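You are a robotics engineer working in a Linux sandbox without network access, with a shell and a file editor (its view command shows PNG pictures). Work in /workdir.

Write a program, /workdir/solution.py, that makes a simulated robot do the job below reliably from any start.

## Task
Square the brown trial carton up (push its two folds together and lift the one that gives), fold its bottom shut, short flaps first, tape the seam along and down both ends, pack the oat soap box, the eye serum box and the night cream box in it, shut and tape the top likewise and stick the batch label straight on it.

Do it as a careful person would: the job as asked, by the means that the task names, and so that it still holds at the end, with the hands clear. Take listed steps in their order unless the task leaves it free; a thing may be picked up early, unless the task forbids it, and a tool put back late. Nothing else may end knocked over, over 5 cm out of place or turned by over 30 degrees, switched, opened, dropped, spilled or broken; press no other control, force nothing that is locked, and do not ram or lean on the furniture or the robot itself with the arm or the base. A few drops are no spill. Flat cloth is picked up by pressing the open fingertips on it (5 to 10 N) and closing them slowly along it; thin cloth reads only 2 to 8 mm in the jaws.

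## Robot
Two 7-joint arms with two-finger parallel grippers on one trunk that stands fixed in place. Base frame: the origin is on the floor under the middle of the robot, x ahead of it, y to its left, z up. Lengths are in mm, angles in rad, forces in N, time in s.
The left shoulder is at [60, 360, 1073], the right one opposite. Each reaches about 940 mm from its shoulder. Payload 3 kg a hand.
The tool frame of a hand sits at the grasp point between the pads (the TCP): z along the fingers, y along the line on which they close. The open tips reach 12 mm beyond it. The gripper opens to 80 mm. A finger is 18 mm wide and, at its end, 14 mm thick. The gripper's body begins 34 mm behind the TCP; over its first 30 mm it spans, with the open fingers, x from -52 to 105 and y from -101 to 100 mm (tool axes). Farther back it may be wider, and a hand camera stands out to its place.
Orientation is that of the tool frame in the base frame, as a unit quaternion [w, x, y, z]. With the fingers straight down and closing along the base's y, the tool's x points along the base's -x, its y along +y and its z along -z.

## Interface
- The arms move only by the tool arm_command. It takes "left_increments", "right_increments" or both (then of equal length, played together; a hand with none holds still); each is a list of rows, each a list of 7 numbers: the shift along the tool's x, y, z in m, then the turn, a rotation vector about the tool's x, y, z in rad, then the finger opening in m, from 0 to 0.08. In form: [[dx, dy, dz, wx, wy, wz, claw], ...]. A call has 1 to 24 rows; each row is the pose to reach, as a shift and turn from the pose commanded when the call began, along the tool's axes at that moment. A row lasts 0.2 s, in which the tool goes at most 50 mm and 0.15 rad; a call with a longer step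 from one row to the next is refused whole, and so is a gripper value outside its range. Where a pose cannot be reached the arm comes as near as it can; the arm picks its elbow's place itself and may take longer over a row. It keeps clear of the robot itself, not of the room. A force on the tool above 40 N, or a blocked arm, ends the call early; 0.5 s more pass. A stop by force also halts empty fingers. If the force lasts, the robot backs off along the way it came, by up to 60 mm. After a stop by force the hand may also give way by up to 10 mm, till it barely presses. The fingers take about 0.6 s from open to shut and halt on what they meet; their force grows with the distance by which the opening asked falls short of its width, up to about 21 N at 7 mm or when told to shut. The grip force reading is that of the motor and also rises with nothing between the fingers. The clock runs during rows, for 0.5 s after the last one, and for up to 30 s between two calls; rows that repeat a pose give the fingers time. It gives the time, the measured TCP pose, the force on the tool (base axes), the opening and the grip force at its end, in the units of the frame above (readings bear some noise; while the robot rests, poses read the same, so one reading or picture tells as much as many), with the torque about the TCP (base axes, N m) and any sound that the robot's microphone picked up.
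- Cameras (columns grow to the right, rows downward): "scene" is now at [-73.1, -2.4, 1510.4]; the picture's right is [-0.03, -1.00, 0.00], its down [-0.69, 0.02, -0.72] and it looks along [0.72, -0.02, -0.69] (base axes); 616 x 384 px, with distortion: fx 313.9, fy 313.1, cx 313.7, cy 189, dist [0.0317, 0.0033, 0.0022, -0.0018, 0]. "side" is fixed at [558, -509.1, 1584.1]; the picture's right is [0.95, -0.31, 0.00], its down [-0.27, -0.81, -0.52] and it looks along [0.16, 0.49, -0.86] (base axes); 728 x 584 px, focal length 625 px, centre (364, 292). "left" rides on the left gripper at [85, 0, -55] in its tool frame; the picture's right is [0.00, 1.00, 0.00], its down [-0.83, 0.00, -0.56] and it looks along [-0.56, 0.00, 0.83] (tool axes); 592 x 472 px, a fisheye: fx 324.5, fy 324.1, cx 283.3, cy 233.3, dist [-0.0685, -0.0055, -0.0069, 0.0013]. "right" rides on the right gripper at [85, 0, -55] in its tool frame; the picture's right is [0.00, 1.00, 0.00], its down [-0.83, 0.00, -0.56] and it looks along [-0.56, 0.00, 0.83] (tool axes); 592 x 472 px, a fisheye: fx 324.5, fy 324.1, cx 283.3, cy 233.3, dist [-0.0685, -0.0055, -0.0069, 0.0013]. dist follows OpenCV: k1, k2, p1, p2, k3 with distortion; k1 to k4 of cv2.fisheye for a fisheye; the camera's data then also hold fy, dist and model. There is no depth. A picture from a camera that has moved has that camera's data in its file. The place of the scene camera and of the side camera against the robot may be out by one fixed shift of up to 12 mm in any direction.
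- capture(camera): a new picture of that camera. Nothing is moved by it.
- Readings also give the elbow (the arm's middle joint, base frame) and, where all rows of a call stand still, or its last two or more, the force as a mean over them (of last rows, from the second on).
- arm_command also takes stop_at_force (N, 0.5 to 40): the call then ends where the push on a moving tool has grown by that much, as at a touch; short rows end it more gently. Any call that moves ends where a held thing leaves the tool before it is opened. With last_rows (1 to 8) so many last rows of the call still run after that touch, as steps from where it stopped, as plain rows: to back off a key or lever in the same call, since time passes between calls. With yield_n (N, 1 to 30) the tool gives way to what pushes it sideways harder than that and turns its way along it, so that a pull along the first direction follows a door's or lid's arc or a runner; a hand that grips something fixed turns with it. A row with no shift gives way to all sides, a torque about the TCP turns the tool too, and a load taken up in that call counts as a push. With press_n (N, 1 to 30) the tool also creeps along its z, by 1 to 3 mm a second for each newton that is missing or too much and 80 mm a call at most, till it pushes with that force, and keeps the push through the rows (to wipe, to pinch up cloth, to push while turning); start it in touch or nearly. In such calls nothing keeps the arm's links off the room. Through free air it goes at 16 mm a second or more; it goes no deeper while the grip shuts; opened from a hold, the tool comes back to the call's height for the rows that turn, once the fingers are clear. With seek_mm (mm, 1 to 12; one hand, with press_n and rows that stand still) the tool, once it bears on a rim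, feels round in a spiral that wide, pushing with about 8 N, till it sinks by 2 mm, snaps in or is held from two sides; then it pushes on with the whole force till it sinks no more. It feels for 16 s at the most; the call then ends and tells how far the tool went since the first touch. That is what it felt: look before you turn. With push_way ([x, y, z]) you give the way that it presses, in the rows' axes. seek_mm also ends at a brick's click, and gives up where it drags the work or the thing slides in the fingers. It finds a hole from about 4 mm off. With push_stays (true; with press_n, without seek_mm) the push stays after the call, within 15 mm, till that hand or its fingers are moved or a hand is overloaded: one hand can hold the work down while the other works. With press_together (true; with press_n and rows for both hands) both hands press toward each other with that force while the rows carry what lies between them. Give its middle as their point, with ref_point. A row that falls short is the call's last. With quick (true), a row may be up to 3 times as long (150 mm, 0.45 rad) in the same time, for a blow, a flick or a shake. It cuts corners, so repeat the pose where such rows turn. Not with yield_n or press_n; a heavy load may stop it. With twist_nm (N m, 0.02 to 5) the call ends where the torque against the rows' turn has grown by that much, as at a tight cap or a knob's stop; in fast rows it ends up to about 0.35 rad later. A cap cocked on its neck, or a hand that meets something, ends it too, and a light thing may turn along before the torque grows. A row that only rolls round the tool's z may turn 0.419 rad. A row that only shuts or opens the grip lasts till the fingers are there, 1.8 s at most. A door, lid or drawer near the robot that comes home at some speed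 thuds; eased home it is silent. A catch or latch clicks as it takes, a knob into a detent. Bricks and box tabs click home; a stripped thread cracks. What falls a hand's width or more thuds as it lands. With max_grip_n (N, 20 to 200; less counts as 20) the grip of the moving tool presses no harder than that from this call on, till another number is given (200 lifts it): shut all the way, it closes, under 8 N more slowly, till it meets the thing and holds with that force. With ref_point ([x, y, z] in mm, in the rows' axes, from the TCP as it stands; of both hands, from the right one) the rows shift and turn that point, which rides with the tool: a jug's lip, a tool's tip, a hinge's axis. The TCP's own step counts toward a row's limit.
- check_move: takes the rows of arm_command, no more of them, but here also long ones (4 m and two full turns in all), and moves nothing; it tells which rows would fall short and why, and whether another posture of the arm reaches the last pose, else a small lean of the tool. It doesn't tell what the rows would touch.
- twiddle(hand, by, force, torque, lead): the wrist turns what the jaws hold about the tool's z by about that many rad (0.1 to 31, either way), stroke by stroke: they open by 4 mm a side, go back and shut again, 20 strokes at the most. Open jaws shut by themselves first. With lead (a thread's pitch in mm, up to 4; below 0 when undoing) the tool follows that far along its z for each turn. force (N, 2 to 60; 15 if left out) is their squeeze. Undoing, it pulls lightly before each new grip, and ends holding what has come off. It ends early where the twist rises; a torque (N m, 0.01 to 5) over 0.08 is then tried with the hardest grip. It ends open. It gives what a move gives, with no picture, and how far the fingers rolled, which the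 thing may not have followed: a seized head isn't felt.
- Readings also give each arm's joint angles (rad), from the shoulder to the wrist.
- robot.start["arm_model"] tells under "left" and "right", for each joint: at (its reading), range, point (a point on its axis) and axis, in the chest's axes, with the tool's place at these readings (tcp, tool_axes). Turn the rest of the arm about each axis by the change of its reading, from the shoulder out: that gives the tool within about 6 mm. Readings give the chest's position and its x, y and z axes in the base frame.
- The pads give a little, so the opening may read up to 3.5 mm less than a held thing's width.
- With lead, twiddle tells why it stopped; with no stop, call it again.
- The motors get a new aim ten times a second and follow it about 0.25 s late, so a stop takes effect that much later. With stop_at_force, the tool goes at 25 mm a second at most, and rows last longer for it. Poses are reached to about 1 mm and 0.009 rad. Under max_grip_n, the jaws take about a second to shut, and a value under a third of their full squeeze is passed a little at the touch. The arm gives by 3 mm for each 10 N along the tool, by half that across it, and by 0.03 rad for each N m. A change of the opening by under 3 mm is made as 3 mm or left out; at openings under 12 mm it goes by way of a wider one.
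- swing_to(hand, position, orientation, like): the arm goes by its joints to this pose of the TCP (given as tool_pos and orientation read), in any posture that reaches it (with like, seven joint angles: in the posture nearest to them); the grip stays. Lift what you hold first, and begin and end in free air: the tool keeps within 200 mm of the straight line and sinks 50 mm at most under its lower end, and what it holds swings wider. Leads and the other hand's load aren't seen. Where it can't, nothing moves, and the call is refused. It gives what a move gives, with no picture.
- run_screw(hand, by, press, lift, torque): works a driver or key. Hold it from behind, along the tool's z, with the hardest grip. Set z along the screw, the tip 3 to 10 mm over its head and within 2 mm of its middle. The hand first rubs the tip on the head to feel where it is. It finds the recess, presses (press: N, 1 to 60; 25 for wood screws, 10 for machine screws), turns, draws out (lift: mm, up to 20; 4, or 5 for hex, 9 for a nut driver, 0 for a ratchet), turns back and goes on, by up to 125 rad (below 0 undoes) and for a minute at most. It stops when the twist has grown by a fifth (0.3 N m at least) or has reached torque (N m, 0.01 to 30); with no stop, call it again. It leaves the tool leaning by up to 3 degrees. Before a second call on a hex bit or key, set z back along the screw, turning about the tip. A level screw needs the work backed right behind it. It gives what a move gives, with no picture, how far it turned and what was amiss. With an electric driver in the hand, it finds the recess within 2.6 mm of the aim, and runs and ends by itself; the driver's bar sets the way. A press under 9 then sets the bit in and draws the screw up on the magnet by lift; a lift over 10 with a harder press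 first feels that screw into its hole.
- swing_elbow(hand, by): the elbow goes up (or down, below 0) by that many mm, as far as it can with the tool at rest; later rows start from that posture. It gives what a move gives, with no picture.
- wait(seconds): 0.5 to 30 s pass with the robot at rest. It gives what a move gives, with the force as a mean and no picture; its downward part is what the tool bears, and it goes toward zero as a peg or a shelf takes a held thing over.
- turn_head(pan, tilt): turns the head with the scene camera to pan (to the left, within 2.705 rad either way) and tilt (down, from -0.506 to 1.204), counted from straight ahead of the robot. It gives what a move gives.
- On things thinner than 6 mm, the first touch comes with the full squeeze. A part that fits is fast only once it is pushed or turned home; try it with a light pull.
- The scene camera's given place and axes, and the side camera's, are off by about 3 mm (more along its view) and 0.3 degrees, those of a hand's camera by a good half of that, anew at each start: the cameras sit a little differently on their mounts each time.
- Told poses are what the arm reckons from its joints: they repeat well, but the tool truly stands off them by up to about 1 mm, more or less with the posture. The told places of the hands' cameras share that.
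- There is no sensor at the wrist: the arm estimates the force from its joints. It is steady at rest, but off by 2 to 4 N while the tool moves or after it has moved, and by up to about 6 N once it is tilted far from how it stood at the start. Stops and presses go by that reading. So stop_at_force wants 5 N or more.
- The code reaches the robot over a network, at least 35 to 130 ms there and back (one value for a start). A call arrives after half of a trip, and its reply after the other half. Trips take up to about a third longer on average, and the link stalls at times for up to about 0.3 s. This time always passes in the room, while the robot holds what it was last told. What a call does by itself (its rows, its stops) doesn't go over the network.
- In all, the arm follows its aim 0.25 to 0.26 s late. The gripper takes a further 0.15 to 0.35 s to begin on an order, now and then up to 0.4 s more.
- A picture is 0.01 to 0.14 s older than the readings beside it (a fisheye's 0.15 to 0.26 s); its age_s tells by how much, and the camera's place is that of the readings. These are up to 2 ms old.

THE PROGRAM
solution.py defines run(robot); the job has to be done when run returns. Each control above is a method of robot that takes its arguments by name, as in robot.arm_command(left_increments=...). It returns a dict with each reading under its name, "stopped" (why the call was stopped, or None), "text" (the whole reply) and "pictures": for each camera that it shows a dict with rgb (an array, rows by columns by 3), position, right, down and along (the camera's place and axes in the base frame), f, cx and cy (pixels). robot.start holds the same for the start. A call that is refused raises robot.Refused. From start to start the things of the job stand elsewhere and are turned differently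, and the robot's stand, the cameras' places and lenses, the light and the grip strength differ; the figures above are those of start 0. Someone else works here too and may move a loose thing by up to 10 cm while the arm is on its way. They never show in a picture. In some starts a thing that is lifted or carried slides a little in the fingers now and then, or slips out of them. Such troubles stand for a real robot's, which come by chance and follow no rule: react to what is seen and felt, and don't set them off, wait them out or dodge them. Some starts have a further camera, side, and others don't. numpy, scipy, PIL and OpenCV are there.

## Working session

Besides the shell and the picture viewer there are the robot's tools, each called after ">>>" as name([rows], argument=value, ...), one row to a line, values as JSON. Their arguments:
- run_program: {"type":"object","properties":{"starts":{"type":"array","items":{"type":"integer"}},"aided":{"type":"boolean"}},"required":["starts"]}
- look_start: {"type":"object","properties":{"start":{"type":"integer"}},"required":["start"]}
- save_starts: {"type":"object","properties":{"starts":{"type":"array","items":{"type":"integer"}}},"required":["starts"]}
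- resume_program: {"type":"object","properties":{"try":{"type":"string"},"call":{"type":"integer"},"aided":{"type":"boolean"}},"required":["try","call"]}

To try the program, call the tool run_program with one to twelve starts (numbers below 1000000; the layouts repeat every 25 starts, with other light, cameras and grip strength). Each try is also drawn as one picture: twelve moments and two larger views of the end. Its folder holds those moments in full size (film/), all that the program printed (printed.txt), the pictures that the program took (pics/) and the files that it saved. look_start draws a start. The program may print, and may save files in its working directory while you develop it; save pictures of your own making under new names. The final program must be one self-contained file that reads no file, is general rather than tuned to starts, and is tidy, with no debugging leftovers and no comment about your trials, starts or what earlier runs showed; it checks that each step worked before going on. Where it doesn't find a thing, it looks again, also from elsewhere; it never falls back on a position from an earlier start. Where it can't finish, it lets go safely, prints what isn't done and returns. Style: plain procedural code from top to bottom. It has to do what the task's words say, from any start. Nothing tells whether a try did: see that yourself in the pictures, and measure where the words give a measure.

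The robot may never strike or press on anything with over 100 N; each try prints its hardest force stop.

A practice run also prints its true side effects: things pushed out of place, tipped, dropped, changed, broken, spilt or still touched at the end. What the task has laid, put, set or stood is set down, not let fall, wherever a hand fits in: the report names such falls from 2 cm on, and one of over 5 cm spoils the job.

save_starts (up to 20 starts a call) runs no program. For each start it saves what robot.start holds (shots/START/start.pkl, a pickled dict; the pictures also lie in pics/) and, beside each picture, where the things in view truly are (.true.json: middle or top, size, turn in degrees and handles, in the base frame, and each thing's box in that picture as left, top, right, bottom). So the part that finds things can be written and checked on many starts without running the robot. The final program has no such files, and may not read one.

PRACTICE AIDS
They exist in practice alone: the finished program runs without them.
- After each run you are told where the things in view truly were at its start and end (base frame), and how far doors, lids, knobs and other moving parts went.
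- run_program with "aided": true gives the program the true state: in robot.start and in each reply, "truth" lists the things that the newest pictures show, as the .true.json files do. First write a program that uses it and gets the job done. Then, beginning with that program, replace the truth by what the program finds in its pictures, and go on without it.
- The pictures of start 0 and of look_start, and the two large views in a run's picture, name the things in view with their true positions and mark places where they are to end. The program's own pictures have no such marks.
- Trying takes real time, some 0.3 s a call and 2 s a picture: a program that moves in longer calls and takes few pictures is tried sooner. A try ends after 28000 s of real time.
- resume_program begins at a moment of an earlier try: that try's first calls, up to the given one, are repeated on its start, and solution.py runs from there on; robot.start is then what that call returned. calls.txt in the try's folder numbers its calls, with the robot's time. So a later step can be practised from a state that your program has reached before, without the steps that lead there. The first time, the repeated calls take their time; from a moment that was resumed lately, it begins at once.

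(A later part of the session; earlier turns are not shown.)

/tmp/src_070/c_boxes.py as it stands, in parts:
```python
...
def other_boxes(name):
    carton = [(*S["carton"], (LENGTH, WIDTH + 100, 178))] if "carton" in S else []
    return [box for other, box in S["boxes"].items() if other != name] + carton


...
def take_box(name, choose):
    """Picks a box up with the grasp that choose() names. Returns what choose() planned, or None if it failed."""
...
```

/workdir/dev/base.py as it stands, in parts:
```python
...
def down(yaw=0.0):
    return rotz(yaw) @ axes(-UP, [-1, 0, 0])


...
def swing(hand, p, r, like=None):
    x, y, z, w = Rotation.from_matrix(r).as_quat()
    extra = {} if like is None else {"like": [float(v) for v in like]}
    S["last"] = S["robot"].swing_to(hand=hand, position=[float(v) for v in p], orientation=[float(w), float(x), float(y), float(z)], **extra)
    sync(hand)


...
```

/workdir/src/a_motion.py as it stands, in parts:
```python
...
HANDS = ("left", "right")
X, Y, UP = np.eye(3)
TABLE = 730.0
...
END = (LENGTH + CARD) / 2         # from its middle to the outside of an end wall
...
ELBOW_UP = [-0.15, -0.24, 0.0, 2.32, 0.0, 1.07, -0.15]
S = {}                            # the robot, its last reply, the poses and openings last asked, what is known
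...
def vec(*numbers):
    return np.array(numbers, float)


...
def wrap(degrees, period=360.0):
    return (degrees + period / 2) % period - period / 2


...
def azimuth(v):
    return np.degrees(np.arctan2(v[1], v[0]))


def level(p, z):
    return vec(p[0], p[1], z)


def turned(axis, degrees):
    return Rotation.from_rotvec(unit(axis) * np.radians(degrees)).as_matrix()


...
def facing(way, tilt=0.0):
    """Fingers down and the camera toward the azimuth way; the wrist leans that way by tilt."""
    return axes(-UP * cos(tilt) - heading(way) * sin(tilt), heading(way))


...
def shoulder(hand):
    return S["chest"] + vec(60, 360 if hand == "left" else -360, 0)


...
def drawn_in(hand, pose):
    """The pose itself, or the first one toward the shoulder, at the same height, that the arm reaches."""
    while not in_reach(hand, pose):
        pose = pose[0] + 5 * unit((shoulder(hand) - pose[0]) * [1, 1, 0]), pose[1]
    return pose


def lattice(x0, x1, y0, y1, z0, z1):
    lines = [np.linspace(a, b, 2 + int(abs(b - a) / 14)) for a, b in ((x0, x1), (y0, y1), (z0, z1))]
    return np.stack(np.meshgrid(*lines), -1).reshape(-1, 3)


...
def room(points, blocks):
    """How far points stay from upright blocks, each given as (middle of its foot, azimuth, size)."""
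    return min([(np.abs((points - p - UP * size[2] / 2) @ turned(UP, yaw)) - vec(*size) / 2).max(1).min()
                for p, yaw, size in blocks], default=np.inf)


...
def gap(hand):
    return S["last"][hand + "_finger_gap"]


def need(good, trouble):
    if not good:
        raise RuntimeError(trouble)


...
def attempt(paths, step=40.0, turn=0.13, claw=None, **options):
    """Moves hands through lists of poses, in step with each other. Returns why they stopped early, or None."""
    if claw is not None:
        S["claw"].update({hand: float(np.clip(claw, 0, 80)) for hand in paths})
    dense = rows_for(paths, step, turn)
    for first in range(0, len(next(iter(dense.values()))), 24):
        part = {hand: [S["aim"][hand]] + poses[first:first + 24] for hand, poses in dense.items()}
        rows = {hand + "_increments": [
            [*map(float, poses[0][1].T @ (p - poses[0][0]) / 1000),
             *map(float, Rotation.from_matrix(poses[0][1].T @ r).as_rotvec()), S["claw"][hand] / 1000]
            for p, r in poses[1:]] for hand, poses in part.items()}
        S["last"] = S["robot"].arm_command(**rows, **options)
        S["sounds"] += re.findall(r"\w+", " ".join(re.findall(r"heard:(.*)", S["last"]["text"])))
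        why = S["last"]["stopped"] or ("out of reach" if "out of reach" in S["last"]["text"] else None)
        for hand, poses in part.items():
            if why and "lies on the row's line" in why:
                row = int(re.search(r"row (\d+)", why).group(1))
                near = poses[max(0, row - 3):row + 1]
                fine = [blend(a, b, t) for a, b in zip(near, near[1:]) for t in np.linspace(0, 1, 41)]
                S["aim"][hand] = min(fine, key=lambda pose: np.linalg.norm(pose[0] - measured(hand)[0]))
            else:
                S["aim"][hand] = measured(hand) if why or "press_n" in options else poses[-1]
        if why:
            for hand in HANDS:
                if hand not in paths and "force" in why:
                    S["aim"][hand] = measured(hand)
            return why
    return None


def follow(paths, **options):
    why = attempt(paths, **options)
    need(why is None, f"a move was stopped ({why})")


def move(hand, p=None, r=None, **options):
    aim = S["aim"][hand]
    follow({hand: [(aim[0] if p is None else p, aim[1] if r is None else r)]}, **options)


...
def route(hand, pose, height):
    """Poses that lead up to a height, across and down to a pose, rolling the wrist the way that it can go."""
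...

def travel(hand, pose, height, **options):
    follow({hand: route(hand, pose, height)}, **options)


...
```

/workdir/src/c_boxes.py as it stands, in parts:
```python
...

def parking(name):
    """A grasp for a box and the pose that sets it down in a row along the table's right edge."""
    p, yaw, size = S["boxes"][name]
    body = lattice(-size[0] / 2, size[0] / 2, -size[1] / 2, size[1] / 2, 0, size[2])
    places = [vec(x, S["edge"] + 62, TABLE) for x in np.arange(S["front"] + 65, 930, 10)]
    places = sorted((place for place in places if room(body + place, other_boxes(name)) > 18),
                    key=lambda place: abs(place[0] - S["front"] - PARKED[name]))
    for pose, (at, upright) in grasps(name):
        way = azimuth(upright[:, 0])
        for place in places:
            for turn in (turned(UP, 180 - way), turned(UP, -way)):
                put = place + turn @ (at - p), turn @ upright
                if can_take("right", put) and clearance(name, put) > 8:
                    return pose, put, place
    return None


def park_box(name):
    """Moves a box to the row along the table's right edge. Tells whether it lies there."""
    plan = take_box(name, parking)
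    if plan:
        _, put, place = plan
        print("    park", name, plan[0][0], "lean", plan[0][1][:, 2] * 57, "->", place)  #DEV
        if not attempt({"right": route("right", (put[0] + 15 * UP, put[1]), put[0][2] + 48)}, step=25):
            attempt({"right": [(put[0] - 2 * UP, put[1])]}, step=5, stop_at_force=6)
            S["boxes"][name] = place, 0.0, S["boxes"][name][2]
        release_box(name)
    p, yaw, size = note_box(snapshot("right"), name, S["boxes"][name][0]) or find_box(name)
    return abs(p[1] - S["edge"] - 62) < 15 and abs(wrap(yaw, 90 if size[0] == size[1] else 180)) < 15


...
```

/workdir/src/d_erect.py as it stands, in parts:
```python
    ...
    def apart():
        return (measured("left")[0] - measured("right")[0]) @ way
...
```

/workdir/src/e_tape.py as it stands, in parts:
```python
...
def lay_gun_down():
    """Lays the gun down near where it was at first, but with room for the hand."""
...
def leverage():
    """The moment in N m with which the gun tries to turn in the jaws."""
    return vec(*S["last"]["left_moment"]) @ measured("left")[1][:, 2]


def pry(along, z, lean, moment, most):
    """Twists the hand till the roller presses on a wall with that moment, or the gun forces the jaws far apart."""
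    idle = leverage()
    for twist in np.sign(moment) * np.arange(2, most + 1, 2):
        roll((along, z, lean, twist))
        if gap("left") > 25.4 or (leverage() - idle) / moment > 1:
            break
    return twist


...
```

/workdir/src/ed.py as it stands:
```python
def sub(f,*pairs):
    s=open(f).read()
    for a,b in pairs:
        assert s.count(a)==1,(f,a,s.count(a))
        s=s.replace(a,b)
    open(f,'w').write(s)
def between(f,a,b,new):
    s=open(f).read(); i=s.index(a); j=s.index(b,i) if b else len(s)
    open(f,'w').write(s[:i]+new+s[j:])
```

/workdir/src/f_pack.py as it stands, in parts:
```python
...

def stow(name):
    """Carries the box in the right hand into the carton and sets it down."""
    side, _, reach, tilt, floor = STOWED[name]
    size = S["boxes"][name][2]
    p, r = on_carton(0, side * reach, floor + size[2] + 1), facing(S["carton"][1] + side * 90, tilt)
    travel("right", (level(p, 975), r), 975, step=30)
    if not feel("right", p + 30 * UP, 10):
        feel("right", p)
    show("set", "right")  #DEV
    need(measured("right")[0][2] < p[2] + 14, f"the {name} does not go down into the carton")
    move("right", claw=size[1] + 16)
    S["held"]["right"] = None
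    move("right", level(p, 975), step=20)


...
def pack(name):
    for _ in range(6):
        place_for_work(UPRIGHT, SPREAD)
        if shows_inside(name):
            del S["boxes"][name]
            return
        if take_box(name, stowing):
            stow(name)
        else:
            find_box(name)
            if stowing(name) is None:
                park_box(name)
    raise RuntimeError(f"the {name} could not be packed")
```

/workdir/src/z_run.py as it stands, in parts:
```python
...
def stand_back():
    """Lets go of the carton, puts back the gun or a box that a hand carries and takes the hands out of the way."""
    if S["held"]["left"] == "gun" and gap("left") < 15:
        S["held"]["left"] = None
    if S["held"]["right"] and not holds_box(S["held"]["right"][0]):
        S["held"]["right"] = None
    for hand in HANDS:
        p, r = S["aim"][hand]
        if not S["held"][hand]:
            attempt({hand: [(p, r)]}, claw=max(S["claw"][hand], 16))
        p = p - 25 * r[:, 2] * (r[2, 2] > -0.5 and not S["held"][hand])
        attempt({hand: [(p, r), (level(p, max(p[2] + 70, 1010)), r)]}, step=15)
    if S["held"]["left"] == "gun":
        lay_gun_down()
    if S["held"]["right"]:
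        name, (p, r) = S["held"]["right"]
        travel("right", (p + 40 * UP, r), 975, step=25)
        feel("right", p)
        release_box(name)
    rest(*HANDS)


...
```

```bash
cd /workdir/src; python3 - <<'E'
exec(open('/workdir/src/ed.py').read())
between('a_motion.py','def travel(hand',None,'''def swing(hand, pose, posture=ELBOW_UP):
    """Takes a hand to a pose by the joints of its arm, which comes to a posture."""
    x, y, z, w = map(float, Rotation.from_matrix(pose[1]).as_quat())
    S["last"] = S["robot"].swing_to(hand=hand, position=pose[0].tolist(), orientation=[w, x, y, z], like=posture)
    S["aim"][hand] = pose


def travel(hand, pose, height, **options):
    """Follows the route to a pose; where a joint comes to its end on the way, the arm swings over from high up."""
    why = attempt({hand: route(hand, pose, height)}, **options)
    if why == "out of reach":
        start, end = [drawn_in(hand, (level(p, max(p[2], 1080)), r)) for p, r in (S["aim"][hand], pose)]
        attempt({hand: [start]}, **options)
        swing(hand, end)
        why = attempt({hand: [pose]}, **options)
    need(why is None, f"a move was stopped ({why})")


def travel_both(pair, height, **options):
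    follow({hand: route(hand, pose, height) for hand, pose in zip(HANDS, pair)}, **options)


def rest(*hands, posture=ELBOW_UP):
    """Takes hands out of the way and brings their arms back to the same posture each time."""
    poses = {hand: (vec(520, 430 if hand == "left" else -430, 1080), facing(180)) for hand in hands}
    why = attempt({hand: route(hand, pose, 1050) for hand, pose in poses.items()})
    need(why in (None, "out of reach"), f"a move was stopped ({why})")
    for hand, pose in poses.items():
        swing(hand, pose, posture)
''')
sub('e_tape.py',('''        if gap("left") > 25.4 or (leverage() - idle) / moment > 1:
''','''        if gap("left") > 25.4 or (leverage() - idle) / moment > 1 or S["last"]["left_joint angles"][6] > 2.02:
'''),
('''"""Twists the hand till the roller presses on a wall with that moment, or the gun forces the jaws far apart."""''',
'''"""Twists the hand till the roller presses on a wall with that moment, or the jaws or the wrist near their end."""'''))
sub('c_boxes.py',
('''def parking(name):
    """A grasp for a box and the pose that sets it down in a row along the table's right edge."""
    p, yaw, size = S["boxes"][name]
    body = lattice(-size[0] / 2, size[0] / 2, -size[1] / 2, size[1] / 2, 0, size[2])
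    places = [vec(x, S["edge"] + 62, TABLE) for x in np.arange(S["front"] + 65, 930, 10)]
    places = sorted((place for place in places if room(body + place, other_boxes(name)) > 18),
''','''def outward(p):
    """The azimuth from the right shoulder to a place. A hand that tilts along it need not spin its wrist."""
    return azimuth(p - shoulder("right"))


def parking(name):
    """A grasp for a box and the pose that sets it down in a row along the table's right edge."""
    p, yaw, size = S["boxes"][name]
    body = lattice(-size[0] / 2, size[0] / 2, -size[1] / 2, size[1] / 2, 0, size[2])
    places = [vec(x, S["edge"] + 62, TABLE) for x in np.arange(S["front"] + 65, 930, 10)]
    places = sorted((place for place in places if room(body + place, other_boxes(name)) > 18),
'''),
('''            for turn in (turned(UP, 180 - way), turned(UP, -way)):''','''            for turn in (turned(UP, outward(place) + 180 - way), turned(UP, outward(place) - way)):'''),
('''S["boxes"][name] = place, 0.0, S["boxes"][name][2]''','''S["boxes"][name] = place, outward(place), S["boxes"][name][2]'''),
('''abs(wrap(yaw, 90 if size[0] == size[1] else 180)) < 15''','''abs(wrap(yaw - outward(p), 90 if size[0] == size[1] else 180)) < 15'''))
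sub('f_pack.py',
('''def stow(name):
    """Carries the box in the right hand into the carton and sets it down."""
''','''def over_box(name):
    """The pose high over a parked box, with the fingers straight down."""
    p = S["boxes"][name][0]
    return drawn_in("right", (level(p, 975), facing(outward(p))))


def stow(name):
    """Carries the box in the right hand into the carton and sets it down."""
'''),
('''    travel("right", (level(p, 975), r), 975, step=30)
''','''    if abs(wrap(azimuth(S["aim"]["right"][1][:, 0]))) < 45:
        move("right", *over_box(name), step=25)
    travel("right", (level(p, 975), r), 975, step=30)
'''),
('''        if take_box(name, stowing):
''','''        travel("right", over_box(name), 975)
        if take_box(name, stowing):
'''))
sub('z_run.py',
('''    for hand in HANDS:
        p, r = S["aim"][hand]
        if not S["held"][hand]:
            attempt({hand: [(p, r)]}, claw=max(S["claw"][hand], 16))
        p = p - 25 * r[:, 2] * (r[2, 2] > -0.5 and not S["held"][hand])
        attempt({hand: [(p, r), (level(p, max(p[2] + 70, 1010)), r)]}, step=15)
    if S["held"]["left"] == "gun":
        lay_gun_down()
''','''    if S["held"]["left"] == "gun":
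        lay_gun_down()
    for hand in HANDS:
        p, r = S["aim"][hand]
        if not S["held"][hand]:
            attempt({hand: [(p, r)]}, claw=max(S["claw"][hand], 16))
        p = p - 25 * r[:, 2] * (r[2, 2] > -0.5 and not S["held"][hand])
        attempt({hand: [(p, r), (level(p, max(p[2] + 70, 1010)), r)]}, step=15)
'''))
E
grep -n "def roll_to_far_end" -A16 e_tape.py; cat /workdir/brief
```

```text
183:def roll_to_far_end(top, low):
184-    """Rolls on at the height low, then down the far wall, and raises the handle there till the blade cuts."""
185-    roll((END - 6, low - 3, 41), step=7)
186-    roll((END + 20, low, 48), (END + 20, top - 18, 51))
187-    twist = pry(END + 13, top - 18, 51, 0.8, 6)
188-    roll((END + 13, top - LEG, 51, twist), step=4)
189-    peek()  #DEV
190-    for lean in range(42, 21, -4):
191-        roll((END + 13, top - LEG, lean, twist))
192-        if "snap" in S["sounds"]:
193-            break
194-    roll((END + 25, top - LEG, lean), (END + 30, top - LEG + 10, 35), (END + 30, top + 60, 35), step=12)
195-    gun_in_hand()  #DEV
196-
197-
198-def touch_seam(top):
199-    """Lowers the roller on the seam. Returns the height at which it presses there.
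#!/bin/bash
# short log of runs matching $1
for d in /workdir/runs/$1*; do echo "== $(basename $d)"; grep -E "^STEP|TROUBLE|!!|\*\*|DEV EXC|Error|Stopped|could not|^END|    label |The carton is" $d/log.txt | awk '/^STEP/{s=$2" "$(NF-1)" "$NF; next}{if(s){printf "[%s] ",s; s=""}; print}' | cut -c1-${2:-190}; done
```

```bash
cd /workdir/src; python3 - <<'E'
exec(open('/workdir/src/ed.py').read())
sub('e_tape.py',('''(END + 30, top + 60, 35), step=12)
''','''(END + 30, top + 60, 35), step=12)
    need("snap" in S["sounds"], "the tape was not cut")
'''))
E
PEEK=0 ./mk.py dev ''
```

```text
(no output)
```

>>> run_program(starts=[0,9,12,14,21,101,102,104,105,106,113,122], aided=true)

```text
start 0: the program ran to its end; ended at 1042 s after 514 calls; force stops 0; side effects: none; picture: runs/083_start0/film.png
truly, at the start (base frame, mm): brown trial carton middle [735.0, 105.0, 732.0], turned -90.0 degrees; oat soap box middle [609.0, -346.0, 745.0], turned 164.0 degrees; brown trial carton inside top [690.0, 105.0, 808.0], turned -90.0 degrees; eye serum box middle [826.0, -206.0, 747.0], turned -142.0 degrees; night cream box middle [751.0, -374.0, 750.0], turned -60.0 degrees; batch label middle [675.0, 315.0, 805.0], turned -90.0 degrees; label feeder middle [701.0, 315.0, 767.0], turned -90.0 degrees; brown trial carton left bottom flap middle [650.0, 140.0, 738.0], turned to 0.0 degrees (shut 90.0, open 0.0); brown trial carton left wall middle [735.0, 140.0, 738.0], turned to 2.0 degrees (shut 90.0, open 0.0); brown trial carton front bottom flap middle [646.0, 105.0, 732.0], turned to 0.0 degrees (shut 90.0, open 0.0); blue tape gun middle [764.0, 469.0, 759.0], turned 10.0 degrees; brown trial carton left top flap middle [820.0, 140.0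, 738.0], turned to 0.0 degrees (shut 90.0, open 0.0); brown trial carton right bottom flap middle [650.0, -80.0, 734.0], turned to -0.0 degrees (shut 90.0, open 0.0); brown trial carton back bottom flap middle [646.0, -45.0, 741.0], turned to 0.0 degrees (shut 90.0, open 0.0); brown trial carton front top flap middle [824.0, 105.0, 732.0], turned to 0.0 degrees (shut 90.0, open 0.0); brown trial carton right wall middle [735.0, -80.0, 734.0], turned to 2.0 degrees (shut 90.0, open 0.0)
truly, at the end (base frame, mm): brown trial carton middle [611.0, 113.0, 856.0], turned -141.0 degrees; oat soap box middle [625.0, -514.0, 745.0], turned 165.0 degrees; brown trial carton inside top [659.0, 53.0, 901.0], turned -141.0 degrees; eye serum box middle [815.0, -514.0, 747.0], turned 169.0 degrees; night cream box middle [715.0, -514.0, 750.0], turned -103.0 degrees; batch label middle [675.0, 315.0, 805.0], turned -90.0 degrees; label feeder middle [701.0, 315.0, 767.0], turned -90.0 degrees; brown trial carton front bottom flap middle [635.0, 83.0, 907.0], turned to 90.2 degrees (shut 90.0, open 0.0); brown trial carton left bottom flap middle [715.0, 99.0, 903.0], turned to 90.0 degrees (shut 90.0, open 0.0); blue tape gun middle [774.0, 521.0, 759.0], turned 10.0 degrees; brown trial carton left wall middle [745.0, 123.0, 856.0], turned to 88.6 degrees (shut 90.0, open 0.0)
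truly, parts that move: brown trial carton left bottom flap turns from 90 (shut) to 0 (open) degrees: 0 at the start, 0 to 149.2 on the way, 90 at the end; brown trial carton left wall turns from 90 (shut) to 0 (open) degrees: 2 at the start, 2 to 135 on the way, 88.6 at the end; brown trial carton front bottom flap turns from 90 (shut) to 0 (open) degrees: 0 at the start, -76.3 to 90.3 on the way, 90.2 at the end; brown trial carton left top flap turns from 90 (shut) to 0 (open) degrees: 0 at the start, 0 to 0 on the way, 0 at the end; brown trial carton right bottom flap turns from 90 (shut) to 0 (open) degrees: -0 at the start, -0 to 152.9 on the way, 90 at the end; brown trial carton back bottom flap turns from 90 (shut) to 0 (open) degrees: 0 at the start, -75 to 90.3 on the way, 90.3 at the end; brown trial carton front top flap turns from 90 (shut) to 0 (open) degrees: 0 at the start, -0.6 to 1.2 on the way, 0.5 at the end; brown trial carton right wall turns from 90 (shut) to 0 (open) degrees: 2 at the start, 2 to 135 on the way, 88.6 at the end
Stopped: tape is missing on the seam or on an end. Not done: tape the bottom, slide the carton clear, turn it upright, open out its top, pack the oat soap box, pack the night cream box, pack the eye sEND @514 t=1041.7 real=1219

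start 9: the program ran to its end; ended at 276 s after 200 calls; force stops 0; side effects: none; picture: runs/083_start9/film.png
truly, at the start (base frame, mm): brown trial carton middle [682.0, 62.0, 732.0], turned -86.0 degrees; oat soap box middle [732.0, -362.0, 745.0], turned 148.0 degrees; brown trial carton inside top [638.0, 59.0, 808.0], turned -86.0 degrees; eye serum box middle [864.0, -295.0, 747.0], turned 161.0 degrees; night cream box middle [681.0, -264.0, 750.0], turned -44.0 degrees; batch label middle [720.0, 308.0, 805.0], turned -101.0 degrees; label feeder middle [745.0, 303.0, 767.0], turned -101.0 degrees; brown trial carton left wall middle [680.0, 97.0, 738.0], turned to 2.0 degrees (shut 90.0, open 0.0); brown trial carton left bottom flap middle [595.0, 91.0, 738.0], turned to 0.0 degrees (shut 90.0, open 0.0); brown trial carton left top flap middle [764.0, 104.0, 738.0], turned to 0.0 degrees (shut 90.0, open 0.0); brown trial carton front bottom flap middle [594.0, 56.0, 732.0], turned to 0.0 degrees (shut 90.0, open 0.0); brown trial carton front top flap middle [771.0, 69.0, 732.0], turned to 0.0 degrees (shut 90.0, open 0.0); blue tape gun middle [814.0, 469.0, 759.0], turned 10.0 degrees; brown trial carton back bottom flap middle [605.0, -94.0, 741.0], turned to 0.0 degrees (shut 90.0, open 0.0); brown trial carton back wall middle [693.0, -87.0, 741.0], turned to 178.0 degrees (shut 90.0, open 0.0); brown trial carton back top flap middle [782.0, -81.0, 741.0], turned to 0.0 degrees (shut 90.0, open 0.0)
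truly, at the end (base frame, mm): brown trial carton middle [682.0, 62.0, 732.0], turned -86.0 degrees; oat soap box middle [664.0, -502.0, 745.0], turned 167.0 degrees; brown trial carton inside top [638.0, 59.0, 808.0], turned -86.0 degrees; eye serum box middle [853.0, -501.0, 747.0], turned 170.0 degrees; night cream box middle [681.0, -264.0, 750.0], turned -44.0 degrees; batch label middle [720.0, 308.0, 805.0], turned -101.0 degrees; label feeder middle [745.0, 303.0, 767.0], turned -101.0 degrees
truly, parts that move: brown trial carton left wall turns from 90 (shut) to 0 (open) degrees: 2 at the start, 2 to 2 on the way, 2 at the end; brown trial carton left bottom flap turns from 90 (shut) to 0 (open) degrees: 0 at the start, 0 to 0 on the way, 0 at the end; brown trial carton left top flap turns from 90 (shut) to 0 (open) degrees: 0 at the start, 0 to 0 on the way, 0 at the end; brown trial carton front bottom flap turns from 90 (shut) to 0 (open) degrees: 0 at the start, 0 to 0 on the way, 0 at the end; brown trial carton front top flap turns from 90 (shut) to 0 (open) degrees: 0 at the start, 0 to 0 on the way, 0 at the end; brown trial carton back bottom flap turns from 90 (shut) to 0 (open) degrees: 0 at the start, 0 to 0 on the way, 0 at the end; brown trial carton back wall turns from 90 (shut) to 0 (open) degrees: 178 at the start, 178 to 178 on the way, 178 at the end; brown trial carton back top flap turns from 90 (shut) to 0 (open) degrees: 0 at the start, 0 to 0 on the way, 0 at the end
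Stopped: the boxes could not be set aside. Not done: set the boxes aside, square the carton, turn it bottom up, open out its bottom, fold the bottom shut, tape the bottom, slide the carton clear, turnEND @200 t=275.8 real=328

start 12: the program ran to its end; ended at 1470 s after 672 calls; force stops 0; side effects: none; picture: runs/083_start12/film.png
truly, at the start (base frame, mm): oat soap box middle [674.0, -72.0, 745.0], turned 146.0 degrees; brown trial carton inside top [679.0, 267.0, 808.0], turned -100.0 degrees; eye serum box middle [587.0, -73.0, 747.0], turned -93.0 degrees; night cream box middle [644.0, -243.0, 750.0], turned -134.0 degrees; batch label middle [757.0, 457.0, 805.0], turned -93.0 degrees; brown trial carton left bottom flap middle [645.0, 309.0, 738.0], turned to 0.0 degrees (shut 90.0, open 0.0); brown trial carton right wall middle [690.0, 77.0, 734.0], turned to 2.0 degrees (shut 90.0, open 0.0); brown trial carton front bottom flap middle [635.0, 275.0, 732.0], turned to 0.0 degrees (shut 90.0, open 0.0); brown trial carton right top flap middle [773.0, 62.0, 734.0], turned to -0.0 degrees (shut 90.0, open 0.0); brown trial carton right bottom flap middle [606.0, 92.0, 734.0], turned to -0.0 degrees (shut 90.0, open 0.0); brown trial carton back wall middle [696.0, 112.0, 741.0], turned to 178.0 degrees (shut 90.0, open 0.0); brown trial carton back top flap middle [783.0, 96.0, 741.0], turned to 0.0 degrees (shut 90.0, open 0.0); brown trial carton back bottom flap middle [608.0, 128.0, 741.0], turned to 0.0 degrees (shut 90.0, open 0.0); brown trial carton left wall middle [729.0, 294.0, 738.0], turned to 2.0 degrees (shut 90.0, open 0.0); label feeder middle [783.0, 456.0, 767.0], turned -93.0 degrees; brown trial carton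 left top flap middle [813.0, 278.0, 738.0], turned to 0.0 degrees (shut 90.0, open 0.0)
truly, at the end (base frame, mm): brown trial carton middle [784.0, 1.0, 782.0], turned -91.0 degrees; oat soap box middle [674.0, 1.0, 748.0], turned -180.0 degrees; brown trial carton inside top [707.0, 1.0, 738.0], turned -91.0 degrees; eye serum box middle [684.0, 1.0, 786.0], turned 1.0 degrees; night cream box middle [753.0, 1.0, 754.0], turned -179.0 degrees; batch label middle [675.0, 6.0, 835.0], turned -180.0 degrees; label feeder middle [783.0, 456.0, 767.0], turned -93.0 degrees
truly, parts that move: brown trial carton left bottom flap turns from 90 (shut) to 0 (open) degrees: 0 at the start, 0 to 151.4 on the way, 89.7 at the end; brown trial carton right wall turns from 90 (shut) to 0 (open) degrees: 2 at the start, 2 to 135 on the way, 89.2 at the end; brown trial carton front bottom flap turns from 90 (shut) to 0 (open) degrees: 0 at the start, -75.9 to 90.3 on the way, 90 at the end; brown trial carton right top flap turns from 90 (shut) to 0 (open) degrees: -0 at the start, -0 to 151.4 on the way, 89.9 at the end; brown trial carton right bottom flap turns from 90 (shut) to 0 (open) degrees: -0 at the start, -0 to 153.2 on the way, 89.7 at the end; brown trial carton back wall turns from 90 (shut) to 0 (open) degrees: 178 at the start, 45 to 178 on the way, 90.8 at the end; brown trial carton back top flap turns from 90 (shut) to 0 (open) degrees: 0 at the start, -75.2 to 90.3 on the way, 90.2 at the end; brown trial carton back bottom flap turns from 90 (shut) to 0 (open) degrees: 0 at the start, -74.8 to 90.3 on the way, 90 at the end
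The carton is packed, taped and labelled.
END @672 t=1470.2 real=1678

start 14: the program ran to its end; ended at 1600 s after 725 calls; force stops 0; side effects: none; picture: runs/083_start14/film.png
truly, at the start (base frame, mm): brown trial carton middle [699.0, 92.0, 732.0], turned -84.0 degrees; oat soap box middle [766.0, -399.0, 745.0], turned -45.0 degrees; brown trial carton inside top [655.0, 87.0, 808.0], turned -84.0 degrees; eye serum box middle [888.0, -244.0, 747.0], turned 36.0 degrees; night cream box middle [671.0, -263.0, 750.0], turned -152.0 degrees; batch label middle [713.0, 311.0, 805.0], turned -93.0 degrees; label feeder middle [739.0, 310.0, 767.0], turned -93.0 degrees; brown trial carton left bottom flap middle [611.0, 118.0, 738.0], turned to 0.0 degrees (shut 90.0, open 0.0); brown trial carton right bottom flap middle [634.0, -101.0, 734.0], turned to -0.0 degrees (shut 90.0, open 0.0); brown trial carton left wall middle [696.0, 127.0, 738.0], turned to 2.0 degrees (shut 90.0, open 0.0); brown trial carton front bottom flap middle [611.0, 82.0, 732.0], turned to 0.0 degrees (shut 90.0, open 0.0); brown trial carton back bottom flap middle [627.0, -67.0, 741.0], turned to 0.0 degrees (shut 90.0, open 0.0); brown trial carton right wall middle [719.0, -92.0, 734.0], turned to 2.0 degrees (shut 90.0, open 0.0); brown trial carton back wall middle [715.0, -57.0, 741.0], turned to 178.0 degrees (shut 90.0, open 0.0); brown trial carton left top flap middle [780.0, 136.0, 738.0], turned to 0.0 degrees (shut 90.0, open 0.0); brown trial carton front top flap middle [788.0, 101.0, 732.0], turned to 0.0 degrees (shut 90.0, open 0.0)
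truly, at the end (base frame, mm): brown trial carton middle [783.0, -37.0, 782.0], turned -91.0 degrees; oat soap box middle [672.0, -38.0, 748.0], turned 180.0 degrees; brown trial carton inside top [706.0, -36.0, 738.0], turned -91.0 degrees; eye serum box middle [682.0, -37.0, 786.0], turned 179.0 degrees; night cream box middle [753.0, -37.0, 753.0], turned -179.0 degrees; batch label middle [675.0, -35.0, 835.0], turned 179.0 degrees; label feeder middle [739.0, 310.0, 767.0], turned -93.0 degrees; brown trial carton right top flap middle [704.0, -111.0, 829.0], turned to 90.2 degrees (shut 90.0, open 0.0); brown trial carton right wall middle [704.0, -149.0, 782.0], turned to 89.2 degrees (shut 90.0, open 0.0)
truly, parts that move: brown trial carton left bottom flap turns from 90 (shut) to 0 (open) degrees: 0 at the start, 0 to 150.3 on the way, 89.7 at the end; brown trial carton right bottom flap turns from 90 (shut) to 0 (open) degrees: -0 at the start, -0 to 155.4 on the way, 89.7 at the end; brown trial carton left wall turns from 90 (shut) to 0 (open) degrees: 2 at the start, 2 to 135 on the way, 89.2 at the end; brown trial carton front bottom flap turns from 90 (shut) to 0 (open) degrees: 0 at the start, -76.5 to 90.4 on the way, 90 at the end; brown trial carton back bottom flap turns from 90 (shut) to 0 (open) degrees: 0 at the start, -74 to 90.4 on the way, 90 at the end; brown trial carton right wall turns from 90 (shut) to 0 (open) degrees: 2 at the start, 2 to 135 on the way, 89.2 at the end; brown trial carton back wall turns from 90 (shut) to 0 (open) degrees: 178 at the start, 45 to 178 on the way, 90.8 at the end; brown trial carton left top flap turns from 90 (shut) to 0 (open) degrees: 0 at the start, 0 to 150.5 on the way, 90 at the end
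The carton is packed, taped and labelled.
END @725 t=1600.4 real=1730

start 21: the program ran to its end; ended at 1529 s after 678 calls; force stops 0; side effects: none; picture: runs/083_start21/film.png
truly, at the start (base frame, mm): brown trial carton middle [735.0, 105.0, 732.0], turned -90.0 degrees; oat soap box middle [614.0, -282.0, 745.0], turned 171.0 degrees; brown trial carton inside top [690.0, 105.0, 808.0], turned -90.0 degrees; eye serum box middle [643.0, -421.0, 747.0], turned 178.0 degrees; night cream box middle [766.0, -235.0, 750.0], turned 35.0 degrees; batch label middle [675.0, 315.0, 805.0], turned -90.0 degrees; brown trial carton right bottom flap middle [650.0, -80.0, 734.0], turned to -0.0 degrees (shut 90.0, open 0.0); brown trial carton back bottom flap middle [646.0, -45.0, 741.0], turned to 0.0 degrees (shut 90.0, open 0.0); brown trial carton back wall middle [735.0, -45.0, 741.0], turned to 178.0 degrees (shut 90.0, open 0.0); brown trial carton left bottom flap middle [650.0, 140.0, 738.0], turned to 0.0 degrees (shut 90.0, open 0.0); label feeder middle [701.0, 315.0, 767.0], turned -90.0 degrees; brown trial carton front bottom flap middle [646.0, 105.0, 732.0], turned to 0.0 degrees (shut 90.0, open 0.0); brown trial carton left wall middle [735.0, 140.0, 738.0], turned to 2.0 degrees (shut 90.0, open 0.0); brown trial carton back top flap middle [824.0, -45.0, 741.0], turned to 0.0 degrees (shut 90.0, open 0.0); brown trial carton left top flap middle [820.0, 140.0, 738.0], turned to 0.0 degrees (shut 90.0, open 0.0)
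truly, at the end (base frame, mm): brown trial carton middle [783.0, -28.0, 782.0], turned -91.0 degrees; oat soap box middle [672.0, -28.0, 748.0], turned 1.0 degrees; brown trial carton inside top [706.0, -27.0, 738.0], turned -91.0 degrees; eye serum box middle [683.0, -28.0, 786.0], turned -1.0 degrees; night cream box middle [750.0, -28.0, 754.0], turned -1.0 degrees; batch label middle [672.0, -24.0, 835.0], turned 180.0 degrees; label feeder middle [700.0, 315.0, 767.0], turned -90.0 degrees; blue tape gun middle [762.0, 477.0, 759.0], turned 10.0 degrees
truly, parts that move: brown trial carton right bottom flap turns from 90 (shut) to 0 (open) degrees: -0 at the start, -0 to 152.7 on the way, 89.7 at the end; brown trial carton back bottom flap turns from 90 (shut) to 0 (open) degrees: 0 at the start, -75 to 90.3 on the way, 90 at the end; brown trial carton back wall turns from 90 (shut) to 0 (open) degrees: 178 at the start, 45 to 178 on the way, 90.9 at the end; brown trial carton left bottom flap turns from 90 (shut) to 0 (open) degrees: 0 at the start, 0 to 151.7 on the way, 89.7 at the end; brown trial carton front bottom flap turns from 90 (shut) to 0 (open) degrees: 0 at the start, -76.1 to 90.3 on the way, 90 at the end; brown trial carton left wall turns from 90 (shut) to 0 (open) degrees: 2 at the start, 2 to 135 on the way, 89.1 at the end; brown trial carton back top flap turns from 90 (shut) to 0 (open) degrees: 0 at the start, -75.4 to 90.3 on the way, 90.2 at the end; brown trial carton left top flap turns from 90 (shut) to 0 (open) degrees: 0 at the start, 0 to 150 on the way, 89.9 at the end
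The carton is packed, taped and labelled.
END @678 t=1529.1 real=1707

start 101: the program ran to its end; ended at 992 s after 474 calls; force stops 0; side effects: none; picture: runs/083_start101/film.png
truly, at the start (base frame, mm): brown trial carton middle [677.0, 213.0, 732.0], turned -71.0 degrees; oat soap box middle [753.0, -102.0, 745.0], turned 145.0 degrees; brown trial carton inside top [635.0, 199.0, 808.0], turned -71.0 degrees; eye serum box middle [587.0, -90.0, 747.0], turned -91.0 degrees; night cream box middle [623.0, -197.0, 750.0], turned 135.0 degrees; batch label middle [651.0, 448.0, 805.0], turned -82.0 degrees; brown trial carton left bottom flap middle [585.0, 220.0, 738.0], turned to 0.0 degrees (shut 90.0, open 0.0); label feeder middle [677.0, 452.0, 767.0], turned -82.0 degrees; brown trial carton back bottom flap middle [641.0, 43.0, 741.0], turned to 0.0 degrees (shut 90.0, open 0.0); brown trial carton left wall middle [666.0, 247.0, 738.0], turned to 2.0 degrees (shut 90.0, open 0.0); brown trial carton front bottom flap middle [593.0, 185.0, 732.0], turned to 0.0 degrees (shut 90.0, open 0.0); brown trial carton left top flap middle [746.0, 274.0, 738.0], turned to 0.0 degrees (shut 90.0, open 0.0); brown trial carton back wall middle [725.0, 71.0, 741.0], turned to 178.0 degrees (shut 90.0, open 0.0); brown trial carton front top flap middle [761.0, 242.0, 732.0], turned to 0.0 degrees (shut 90.0, open 0.0)
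truly, at the end (base frame, mm): brown trial carton middle [605.0, 116.0, 856.0], turned -141.0 degrees; oat soap box middle [614.0, -354.0, 745.0], turned 1.0 degrees; brown trial carton inside top [653.0, 56.0, 901.0], turned -141.0 degrees; eye serum box middle [802.0, -354.0, 747.0], turned -179.0 degrees; night cream box middle [702.0, -354.0, 750.0], turned 91.0 degrees; batch label middle [651.0, 448.0, 805.0], turned -82.0 degrees; label feeder middle [677.0, 452.0, 767.0], turned -82.0 degrees; brown trial carton front bottom flap middle [629.0, 86.0, 907.0], turned to 90.2 degrees (shut 90.0, open 0.0); brown trial carton left bottom flap middle [708.0, 102.0, 903.0], turned to 90.0 degrees (shut 90.0, open 0.0); brown trial carton left wall middle [739.0, 124.0, 856.0], turned to 88.2 degrees (shut 90.0, open 0.0)
truly, parts that move: brown trial carton left bottom flap turns from 90 (shut) to 0 (open) degrees: 0 at the start, 0 to 150.2 on the way, 90 at the end; brown trial carton back bottom flap turns from 90 (shut) to 0 (open) degrees: 0 at the start, -75.2 to 90.3 on the way, 90.3 at the end; brown trial carton left wall turns from 90 (shut) to 0 (open) degrees: 2 at the start, 2 to 135 on the way, 88.2 at the end; brown trial carton front bottom flap turns from 90 (shut) to 0 (open) degrees: 0 at the start, -76.2 to 90.3 on the way, 90.2 at the end; brown trial carton left top flap turns from 90 (shut) to 0 (open) degrees: 0 at the start, 0 to 0 on the way, 0 at the end; brown trial carton back wall turns from 90 (shut) to 0 (open) degrees: 178 at the start, 45 to 178 on the way, 91.8 at the end; brown trial carton front top flap turns from 90 (shut) to 0 (open) degrees: 0 at the start, -0.2 to 1 on the way, 0.1 at the end; brown trial carton back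 top flap turns from 90 (shut) to 0 (open) degrees: 0 at the start, -0.1 to 1.5 on the way, 1.3 at the end
Stopped: tape is missing on the seam or on an end. Not done: tape the bottom, slide the carton clear, turn it upright, open out its top, pack the oat soap box, pack the night cream box, pack the eye sEND @474 t=992.3 real=1209

start 102: the program ran to its end; ended at 1507 s after 668 calls; force stops 0; side effects: none; picture: runs/083_start102/film.png
truly, at the start (base frame, mm): oat soap box middle [617.0, -418.0, 745.0], turned -3.0 degrees; brown trial carton inside top [690.0, 105.0, 808.0], turned -90.0 degrees; eye serum box middle [833.0, -316.0, 747.0], turned 118.0 degrees; night cream box middle [730.0, -294.0, 750.0], turned 59.0 degrees; batch label middle [675.0, 315.0, 805.0], turned -90.0 degrees; label feeder middle [701.0, 315.0, 767.0], turned -90.0 degrees; brown trial carton right bottom flap middle [650.0, -80.0, 734.0], turned to -0.0 degrees (shut 90.0, open 0.0); brown trial carton left bottom flap middle [650.0, 140.0, 738.0], turned to 0.0 degrees (shut 90.0, open 0.0); brown trial carton back bottom flap middle [646.0, -45.0, 741.0], turned to 0.0 degrees (shut 90.0, open 0.0); brown trial carton front bottom flap middle [646.0, 105.0, 732.0], turned to 0.0 degrees (shut 90.0, open 0.0); brown trial carton back wall middle [735.0, -45.0, 741.0], turned to 178.0 degrees (shut 90.0, open 0.0); brown trial carton left wall middle [735.0, 140.0, 738.0], turned to 2.0 degrees (shut 90.0, open 0.0); brown trial carton back top flap middle [824.0, -45.0, 741.0], turned to 0.0 degrees (shut 90.0, open 0.0); brown trial carton left top flap middle [820.0, 140.0, 738.0], turned to 0.0 degrees (shut 90.0, open 0.0); blue tape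 gun middle [764.0, 469.0, 759.0], turned 10.0 degrees; brown trial carton front top flap middle [824.0, 105.0, 732.0], turned to 0.0 degrees (shut 90.0, open 0.0)
truly, at the end (base frame, mm): brown trial carton middle [783.0, -28.0, 782.0], turned -91.0 degrees; oat soap box middle [674.0, -27.0, 748.0], turned 180.0 degrees; brown trial carton inside top [707.0, -26.0, 738.0], turned -91.0 degrees; eye serum box middle [684.0, -27.0, 786.0], turned 180.0 degrees; night cream box middle [752.0, -27.0, 754.0], turned 179.0 degrees; batch label middle [674.0, -25.0, 835.0], turned 179.0 degrees; label feeder middle [701.0, 315.0, 767.0], turned -90.0 degrees; blue tape gun middle [763.0, 475.0, 759.0], turned 11.0 degrees
truly, parts that move: brown trial carton right bottom flap turns from 90 (shut) to 0 (open) degrees: -0 at the start, -0 to 152.9 on the way, 89.7 at the end; brown trial carton left bottom flap turns from 90 (shut) to 0 (open) degrees: 0 at the start, 0 to 149.9 on the way, 89.7 at the end; brown trial carton back bottom flap turns from 90 (shut) to 0 (open) degrees: 0 at the start, -74.8 to 90.3 on the way, 90 at the end; brown trial carton front bottom flap turns from 90 (shut) to 0 (open) degrees: 0 at the start, -76.2 to 90.3 on the way, 90 at the end; brown trial carton back wall turns from 90 (shut) to 0 (open) degrees: 178 at the start, 45 to 178 on the way, 91.7 at the end; brown trial carton left wall turns from 90 (shut) to 0 (open) degrees: 2 at the start, 2 to 135 on the way, 88.3 at the end; brown trial carton back top flap turns from 90 (shut) to 0 (open) degrees: 0 at the start, -75.3 to 90.3 on the way, 90.2 at the end; brown trial carton left top flap turns from 90 (shut) to 0 (open) degrees: 0 at the start, 0 to 150.7 on the way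, 89.9 at the end
The carton is packed, taped and labelled.
END @668 t=1506.6 real=1716

start 104: the program ran to its end; ended at 334 s after 163 calls; force stops 1, the hardest at 40 N; side effects: none; picture: runs/083_start104/film.png
truly, at the start (base frame, mm): oat soap box middle [752.0, -198.0, 745.0], turned 66.0 degrees; brown trial carton inside top [661.0, 310.0, 808.0], turned -104.0 degrees; eye serum box middle [802.0, -38.0, 747.0], turned 96.0 degrees; night cream box middle [671.0, -24.0, 750.0], turned 63.0 degrees; batch label middle [696.0, 505.0, 805.0], turned -94.0 degrees; brown trial carton right bottom flap middle [577.0, 140.0, 734.0], turned to -0.0 degrees (shut 90.0, open 0.0); brown trial carton right wall middle [659.0, 119.0, 734.0], turned to 2.0 degrees (shut 90.0, open 0.0); brown trial carton back bottom flap middle [582.0, 175.0, 741.0], turned to 0.0 degrees (shut 90.0, open 0.0); brown trial carton back wall middle [668.0, 154.0, 741.0], turned to 178.0 degrees (shut 90.0, open 0.0); brown trial carton right top flap middle [742.0, 99.0, 734.0], turned to -0.0 degrees (shut 90.0, open 0.0); brown trial carton back top flap middle [754.0, 132.0, 741.0], turned to 0.0 degrees (shut 90.0, open 0.0); brown trial carton front bottom flap middle [618.0, 321.0, 732.0], turned to 0.0 degrees (shut 90.0, open 0.0); brown trial carton left bottom flap middle [630.0, 354.0, 738.0], turned to 0.0 degrees (shut 90.0, open 0.0); brown trial carton left wall middle [713.0, 333.0, 738.0], turned to 2.0 degrees (shut 90.0, open 0.0); label feeder middle [722.0, 503.0, 767.0], turned -94.0 degrees
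truly, at the end (base frame, mm): oat soap box middle [616.0, -303.0, 745.0], turned 6.0 degrees; brown trial carton inside top [693.0, 112.0, 808.0], turned -102.0 degrees; eye serum box middle [804.0, -303.0, 747.0], turned 4.0 degrees; night cream box middle [705.0, -302.0, 750.0], turned 5.0 degrees; batch label middle [696.0, 505.0, 805.0], turned -94.0 degrees; label feeder middle [722.0, 503.0, 767.0], turned -94.0 degrees; brown trial carton left bottom flap middle [661.0, 158.0, 754.0], turned to -0.7 degrees (shut 90.0, open 0.0)
truly, parts that move: brown trial carton right bottom flap turns from 90 (shut) to 0 (open) degrees: -0 at the start, -0 to 0.3 on the way, 0.2 at the end; brown trial carton right wall turns from 90 (shut) to 0 (open) degrees: 2 at the start, 2 to 48.2 on the way, 14 at the end; brown trial carton back bottom flap turns from 90 (shut) to 0 (open) degrees: 0 at the start, 0 to 0.4 on the way, 0.4 at the end; brown trial carton back wall turns from 90 (shut) to 0 (open) degrees: 178 at the start, 131.8 to 178 on the way, 166 at the end; brown trial carton right top flap turns from 90 (shut) to 0 (open) degrees: -0 at the start, -0 to 0.9 on the way, 0.9 at the end; brown trial carton back top flap turns from 90 (shut) to 0 (open) degrees: 0 at the start, -0.8 to 0 on the way, -0.8 at the end; brown trial carton front bottom flap turns from 90 (shut) to 0 (open) degrees: 0 at the start, 0 to 1.2 on the way, 0 at the end; brown trial carton left bottom flap turns from 90 (shut) to 0 (open) degrees: 0 at the start, -1.5 to 0 on the way, -0.7 at the end
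Stopped: a move was stopped (out of reach). Not done: square the carton, turn it bottom up, open out its bottom, fold the bottom shut, tape the bottom, slide the carton clear, turn it upright, open ouEND @163 t=334.5 real=361

start 105: the program ran to its end; ended at 261 s after 198 calls; force stops 0; side effects: none; picture: runs/083_start105/film.png
truly, at the start (base frame, mm): brown trial carton middle [682.0, 85.0, 732.0], turned -76.0 degrees; oat soap box middle [796.0, -222.0, 745.0], turned 121.0 degrees; brown trial carton inside top [639.0, 75.0, 808.0], turned -76.0 degrees; eye serum box middle [794.0, -347.0, 747.0], turned -157.0 degrees; night cream box middle [609.0, -287.0, 750.0], turned 179.0 degrees; batch label middle [678.0, 305.0, 805.0], turned -94.0 degrees; brown trial carton left bottom flap middle [592.0, 100.0, 738.0], turned to 0.0 degrees (shut 90.0, open 0.0); brown trial carton front bottom flap middle [596.0, 65.0, 732.0], turned to 0.0 degrees (shut 90.0, open 0.0); brown trial carton left wall middle [674.0, 119.0, 738.0], turned to 2.0 degrees (shut 90.0, open 0.0); label feeder middle [704.0, 303.0, 767.0], turned -94.0 degrees; brown trial carton left top flap middle [757.0, 139.0, 738.0], turned to 0.0 degrees (shut 90.0, open 0.0); brown trial carton front top flap middle [769.0, 106.0, 732.0], turned to 0.0 degrees (shut 90.0, open 0.0); brown trial carton back bottom flap middle [631.0, -81.0, 741.0], turned to 0.0 degrees (shut 90.0, open 0.0); brown trial carton back wall middle [717.0, -60.0, 741.0], turned to 178.0 degrees (shut 90.0, open 0.0); brown trial carton back top flap middle [804.0, -40.0, 741.0], turned to 0.0 degrees (shut 90.0, open 0.0)
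truly, at the end (base frame, mm): brown trial carton middle [682.0, 85.0, 732.0], turned -76.0 degrees; oat soap box middle [796.0, -222.0, 745.0], turned 121.0 degrees; brown trial carton inside top [639.0, 75.0, 808.0], turned -76.0 degrees; eye serum box middle [797.0, -493.0, 747.0], turned 170.0 degrees; night cream box middle [697.0, -495.0, 750.0], turned 78.0 degrees; batch label middle [678.0, 305.0, 805.0], turned -94.0 degrees; label feeder middle [704.0, 303.0, 767.0], turned -94.0 degrees; blue tape gun middle [764.0, 469.0, 759.0], turned 10.0 degrees
truly, parts that move: brown trial carton left bottom flap turns from 90 (shut) to 0 (open) degrees: 0 at the start, 0 to 0 on the way, 0 at the end; brown trial carton front bottom flap turns from 90 (shut) to 0 (open) degrees: 0 at the start, 0 to 0 on the way, 0 at the end; brown trial carton left wall turns from 90 (shut) to 0 (open) degrees: 2 at the start, 2 to 2 on the way, 2 at the end; brown trial carton left top flap turns from 90 (shut) to 0 (open) degrees: 0 at the start, 0 to 0 on the way, 0 at the end; brown trial carton front top flap turns from 90 (shut) to 0 (open) degrees: 0 at the start, 0 to 0 on the way, 0 at the end; brown trial carton back bottom flap turns from 90 (shut) to 0 (open) degrees: 0 at the start, 0 to 0 on the way, 0 at the end; brown trial carton back wall turns from 90 (shut) to 0 (open) degrees: 178 at the start, 178 to 178 on the way, 178 at the end; brown trial carton back top flap turns from 90 (shut) to 0 (open) degrees: 0 at the start, 0 to 0 on the way, 0 at the end
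Stopped: the boxes could not be set aside. Not done: set the boxes aside, square the carton, turn it bottom up, open out its bottom, fold the bottom shut, tape the bottom, slide the carton clear, turnEND @198 t=260.8 real=304

start 106: the program ran to its end; ended at 1661 s after 771 calls; force stops 0; side effects: none; picture: runs/083_start106/film.png
truly, at the start (base frame, mm): brown trial carton middle [649.0, 132.0, 732.0], turned -83.0 degrees; oat soap box middle [705.0, -218.0, 745.0], turned 170.0 degrees; brown trial carton inside top [604.0, 127.0, 808.0], turned -83.0 degrees; eye serum box middle [660.0, -355.0, 747.0], turned 44.0 degrees; night cream box middle [872.0, -130.0, 750.0], turned 46.0 degrees; batch label middle [710.0, 342.0, 805.0], turned -87.0 degrees; brown trial carton left bottom flap middle [560.0, 157.0, 738.0], turned to 0.0 degrees (shut 90.0, open 0.0); brown trial carton left wall middle [645.0, 167.0, 738.0], turned to 2.0 degrees (shut 90.0, open 0.0); brown trial carton front bottom flap middle [560.0, 122.0, 732.0], turned to 0.0 degrees (shut 90.0, open 0.0); brown trial carton right bottom flap middle [586.0, -62.0, 734.0], turned to -0.0 degrees (shut 90.0, open 0.0); brown trial carton right wall middle [670.0, -52.0, 734.0], turned to 2.0 degrees (shut 90.0, open 0.0); label feeder middle [736.0, 343.0, 767.0], turned -87.0 degrees; brown trial carton left top flap middle [729.0, 177.0, 738.0], turned to 0.0 degrees (shut 90.0, open 0.0); brown trial carton back bottom flap middle [578.0, -27.0, 741.0], turned to 0.0 degrees (shut 90.0, open 0.0); brown trial carton back wall middle [666.0, -17.0, 741.0], turned to 178.0 degrees (shut 90.0, open 0.0); brown trial carton front top flap middle [737.0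, 142.0, 732.0], turned to 0.0 degrees (shut 90.0, open 0.0)
truly, at the end (base frame, mm): brown trial carton middle [783.0, 0.0, 782.0], turned -91.0 degrees; oat soap box middle [672.0, -1.0, 748.0], turned 0.0 degrees; brown trial carton inside top [706.0, 1.0, 738.0], turned -91.0 degrees; eye serum box middle [683.0, -1.0, 786.0], turned 180.0 degrees; night cream box middle [752.0, -1.0, 753.0], turned 0.0 degrees; batch label middle [675.0, 2.0, 835.0], turned 179.0 degrees; label feeder middle [736.0, 343.0, 767.0], turned -87.0 degrees; blue tape gun middle [762.0, 526.0, 759.0], turned 10.0 degrees
truly, parts that move: brown trial carton left bottom flap turns from 90 (shut) to 0 (open) degrees: 0 at the start, 0 to 150.8 on the way, 89.7 at the end; brown trial carton left wall turns from 90 (shut) to 0 (open) degrees: 2 at the start, 2 to 135 on the way, 89.1 at the end; brown trial carton front bottom flap turns from 90 (shut) to 0 (open) degrees: 0 at the start, -76.3 to 90.4 on the way, 90 at the end; brown trial carton right bottom flap turns from 90 (shut) to 0 (open) degrees: -0 at the start, -0 to 154.7 on the way, 89.7 at the end; brown trial carton right wall turns from 90 (shut) to 0 (open) degrees: 2 at the start, 2 to 135 on the way, 89.1 at the end; brown trial carton left top flap turns from 90 (shut) to 0 (open) degrees: 0 at the start, 0 to 148 on the way, 90 at the end; brown trial carton back bottom flap turns from 90 (shut) to 0 (open) degrees: 0 at the start, -75.6 to 90.4 on the way, 90 at the end; brown trial carton back wall turns from 90 (shut) to 0 (open) degrees: 178 at the start, 45 to 178 on the way, 90.9 at the end
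The carton is packed, taped and labelled.
END @770 t=1661.0 real=1919

start 113: the program ran to its end; ended at 1485 s after 673 calls; force stops 0; side effects: none; picture: runs/083_start113/film.png
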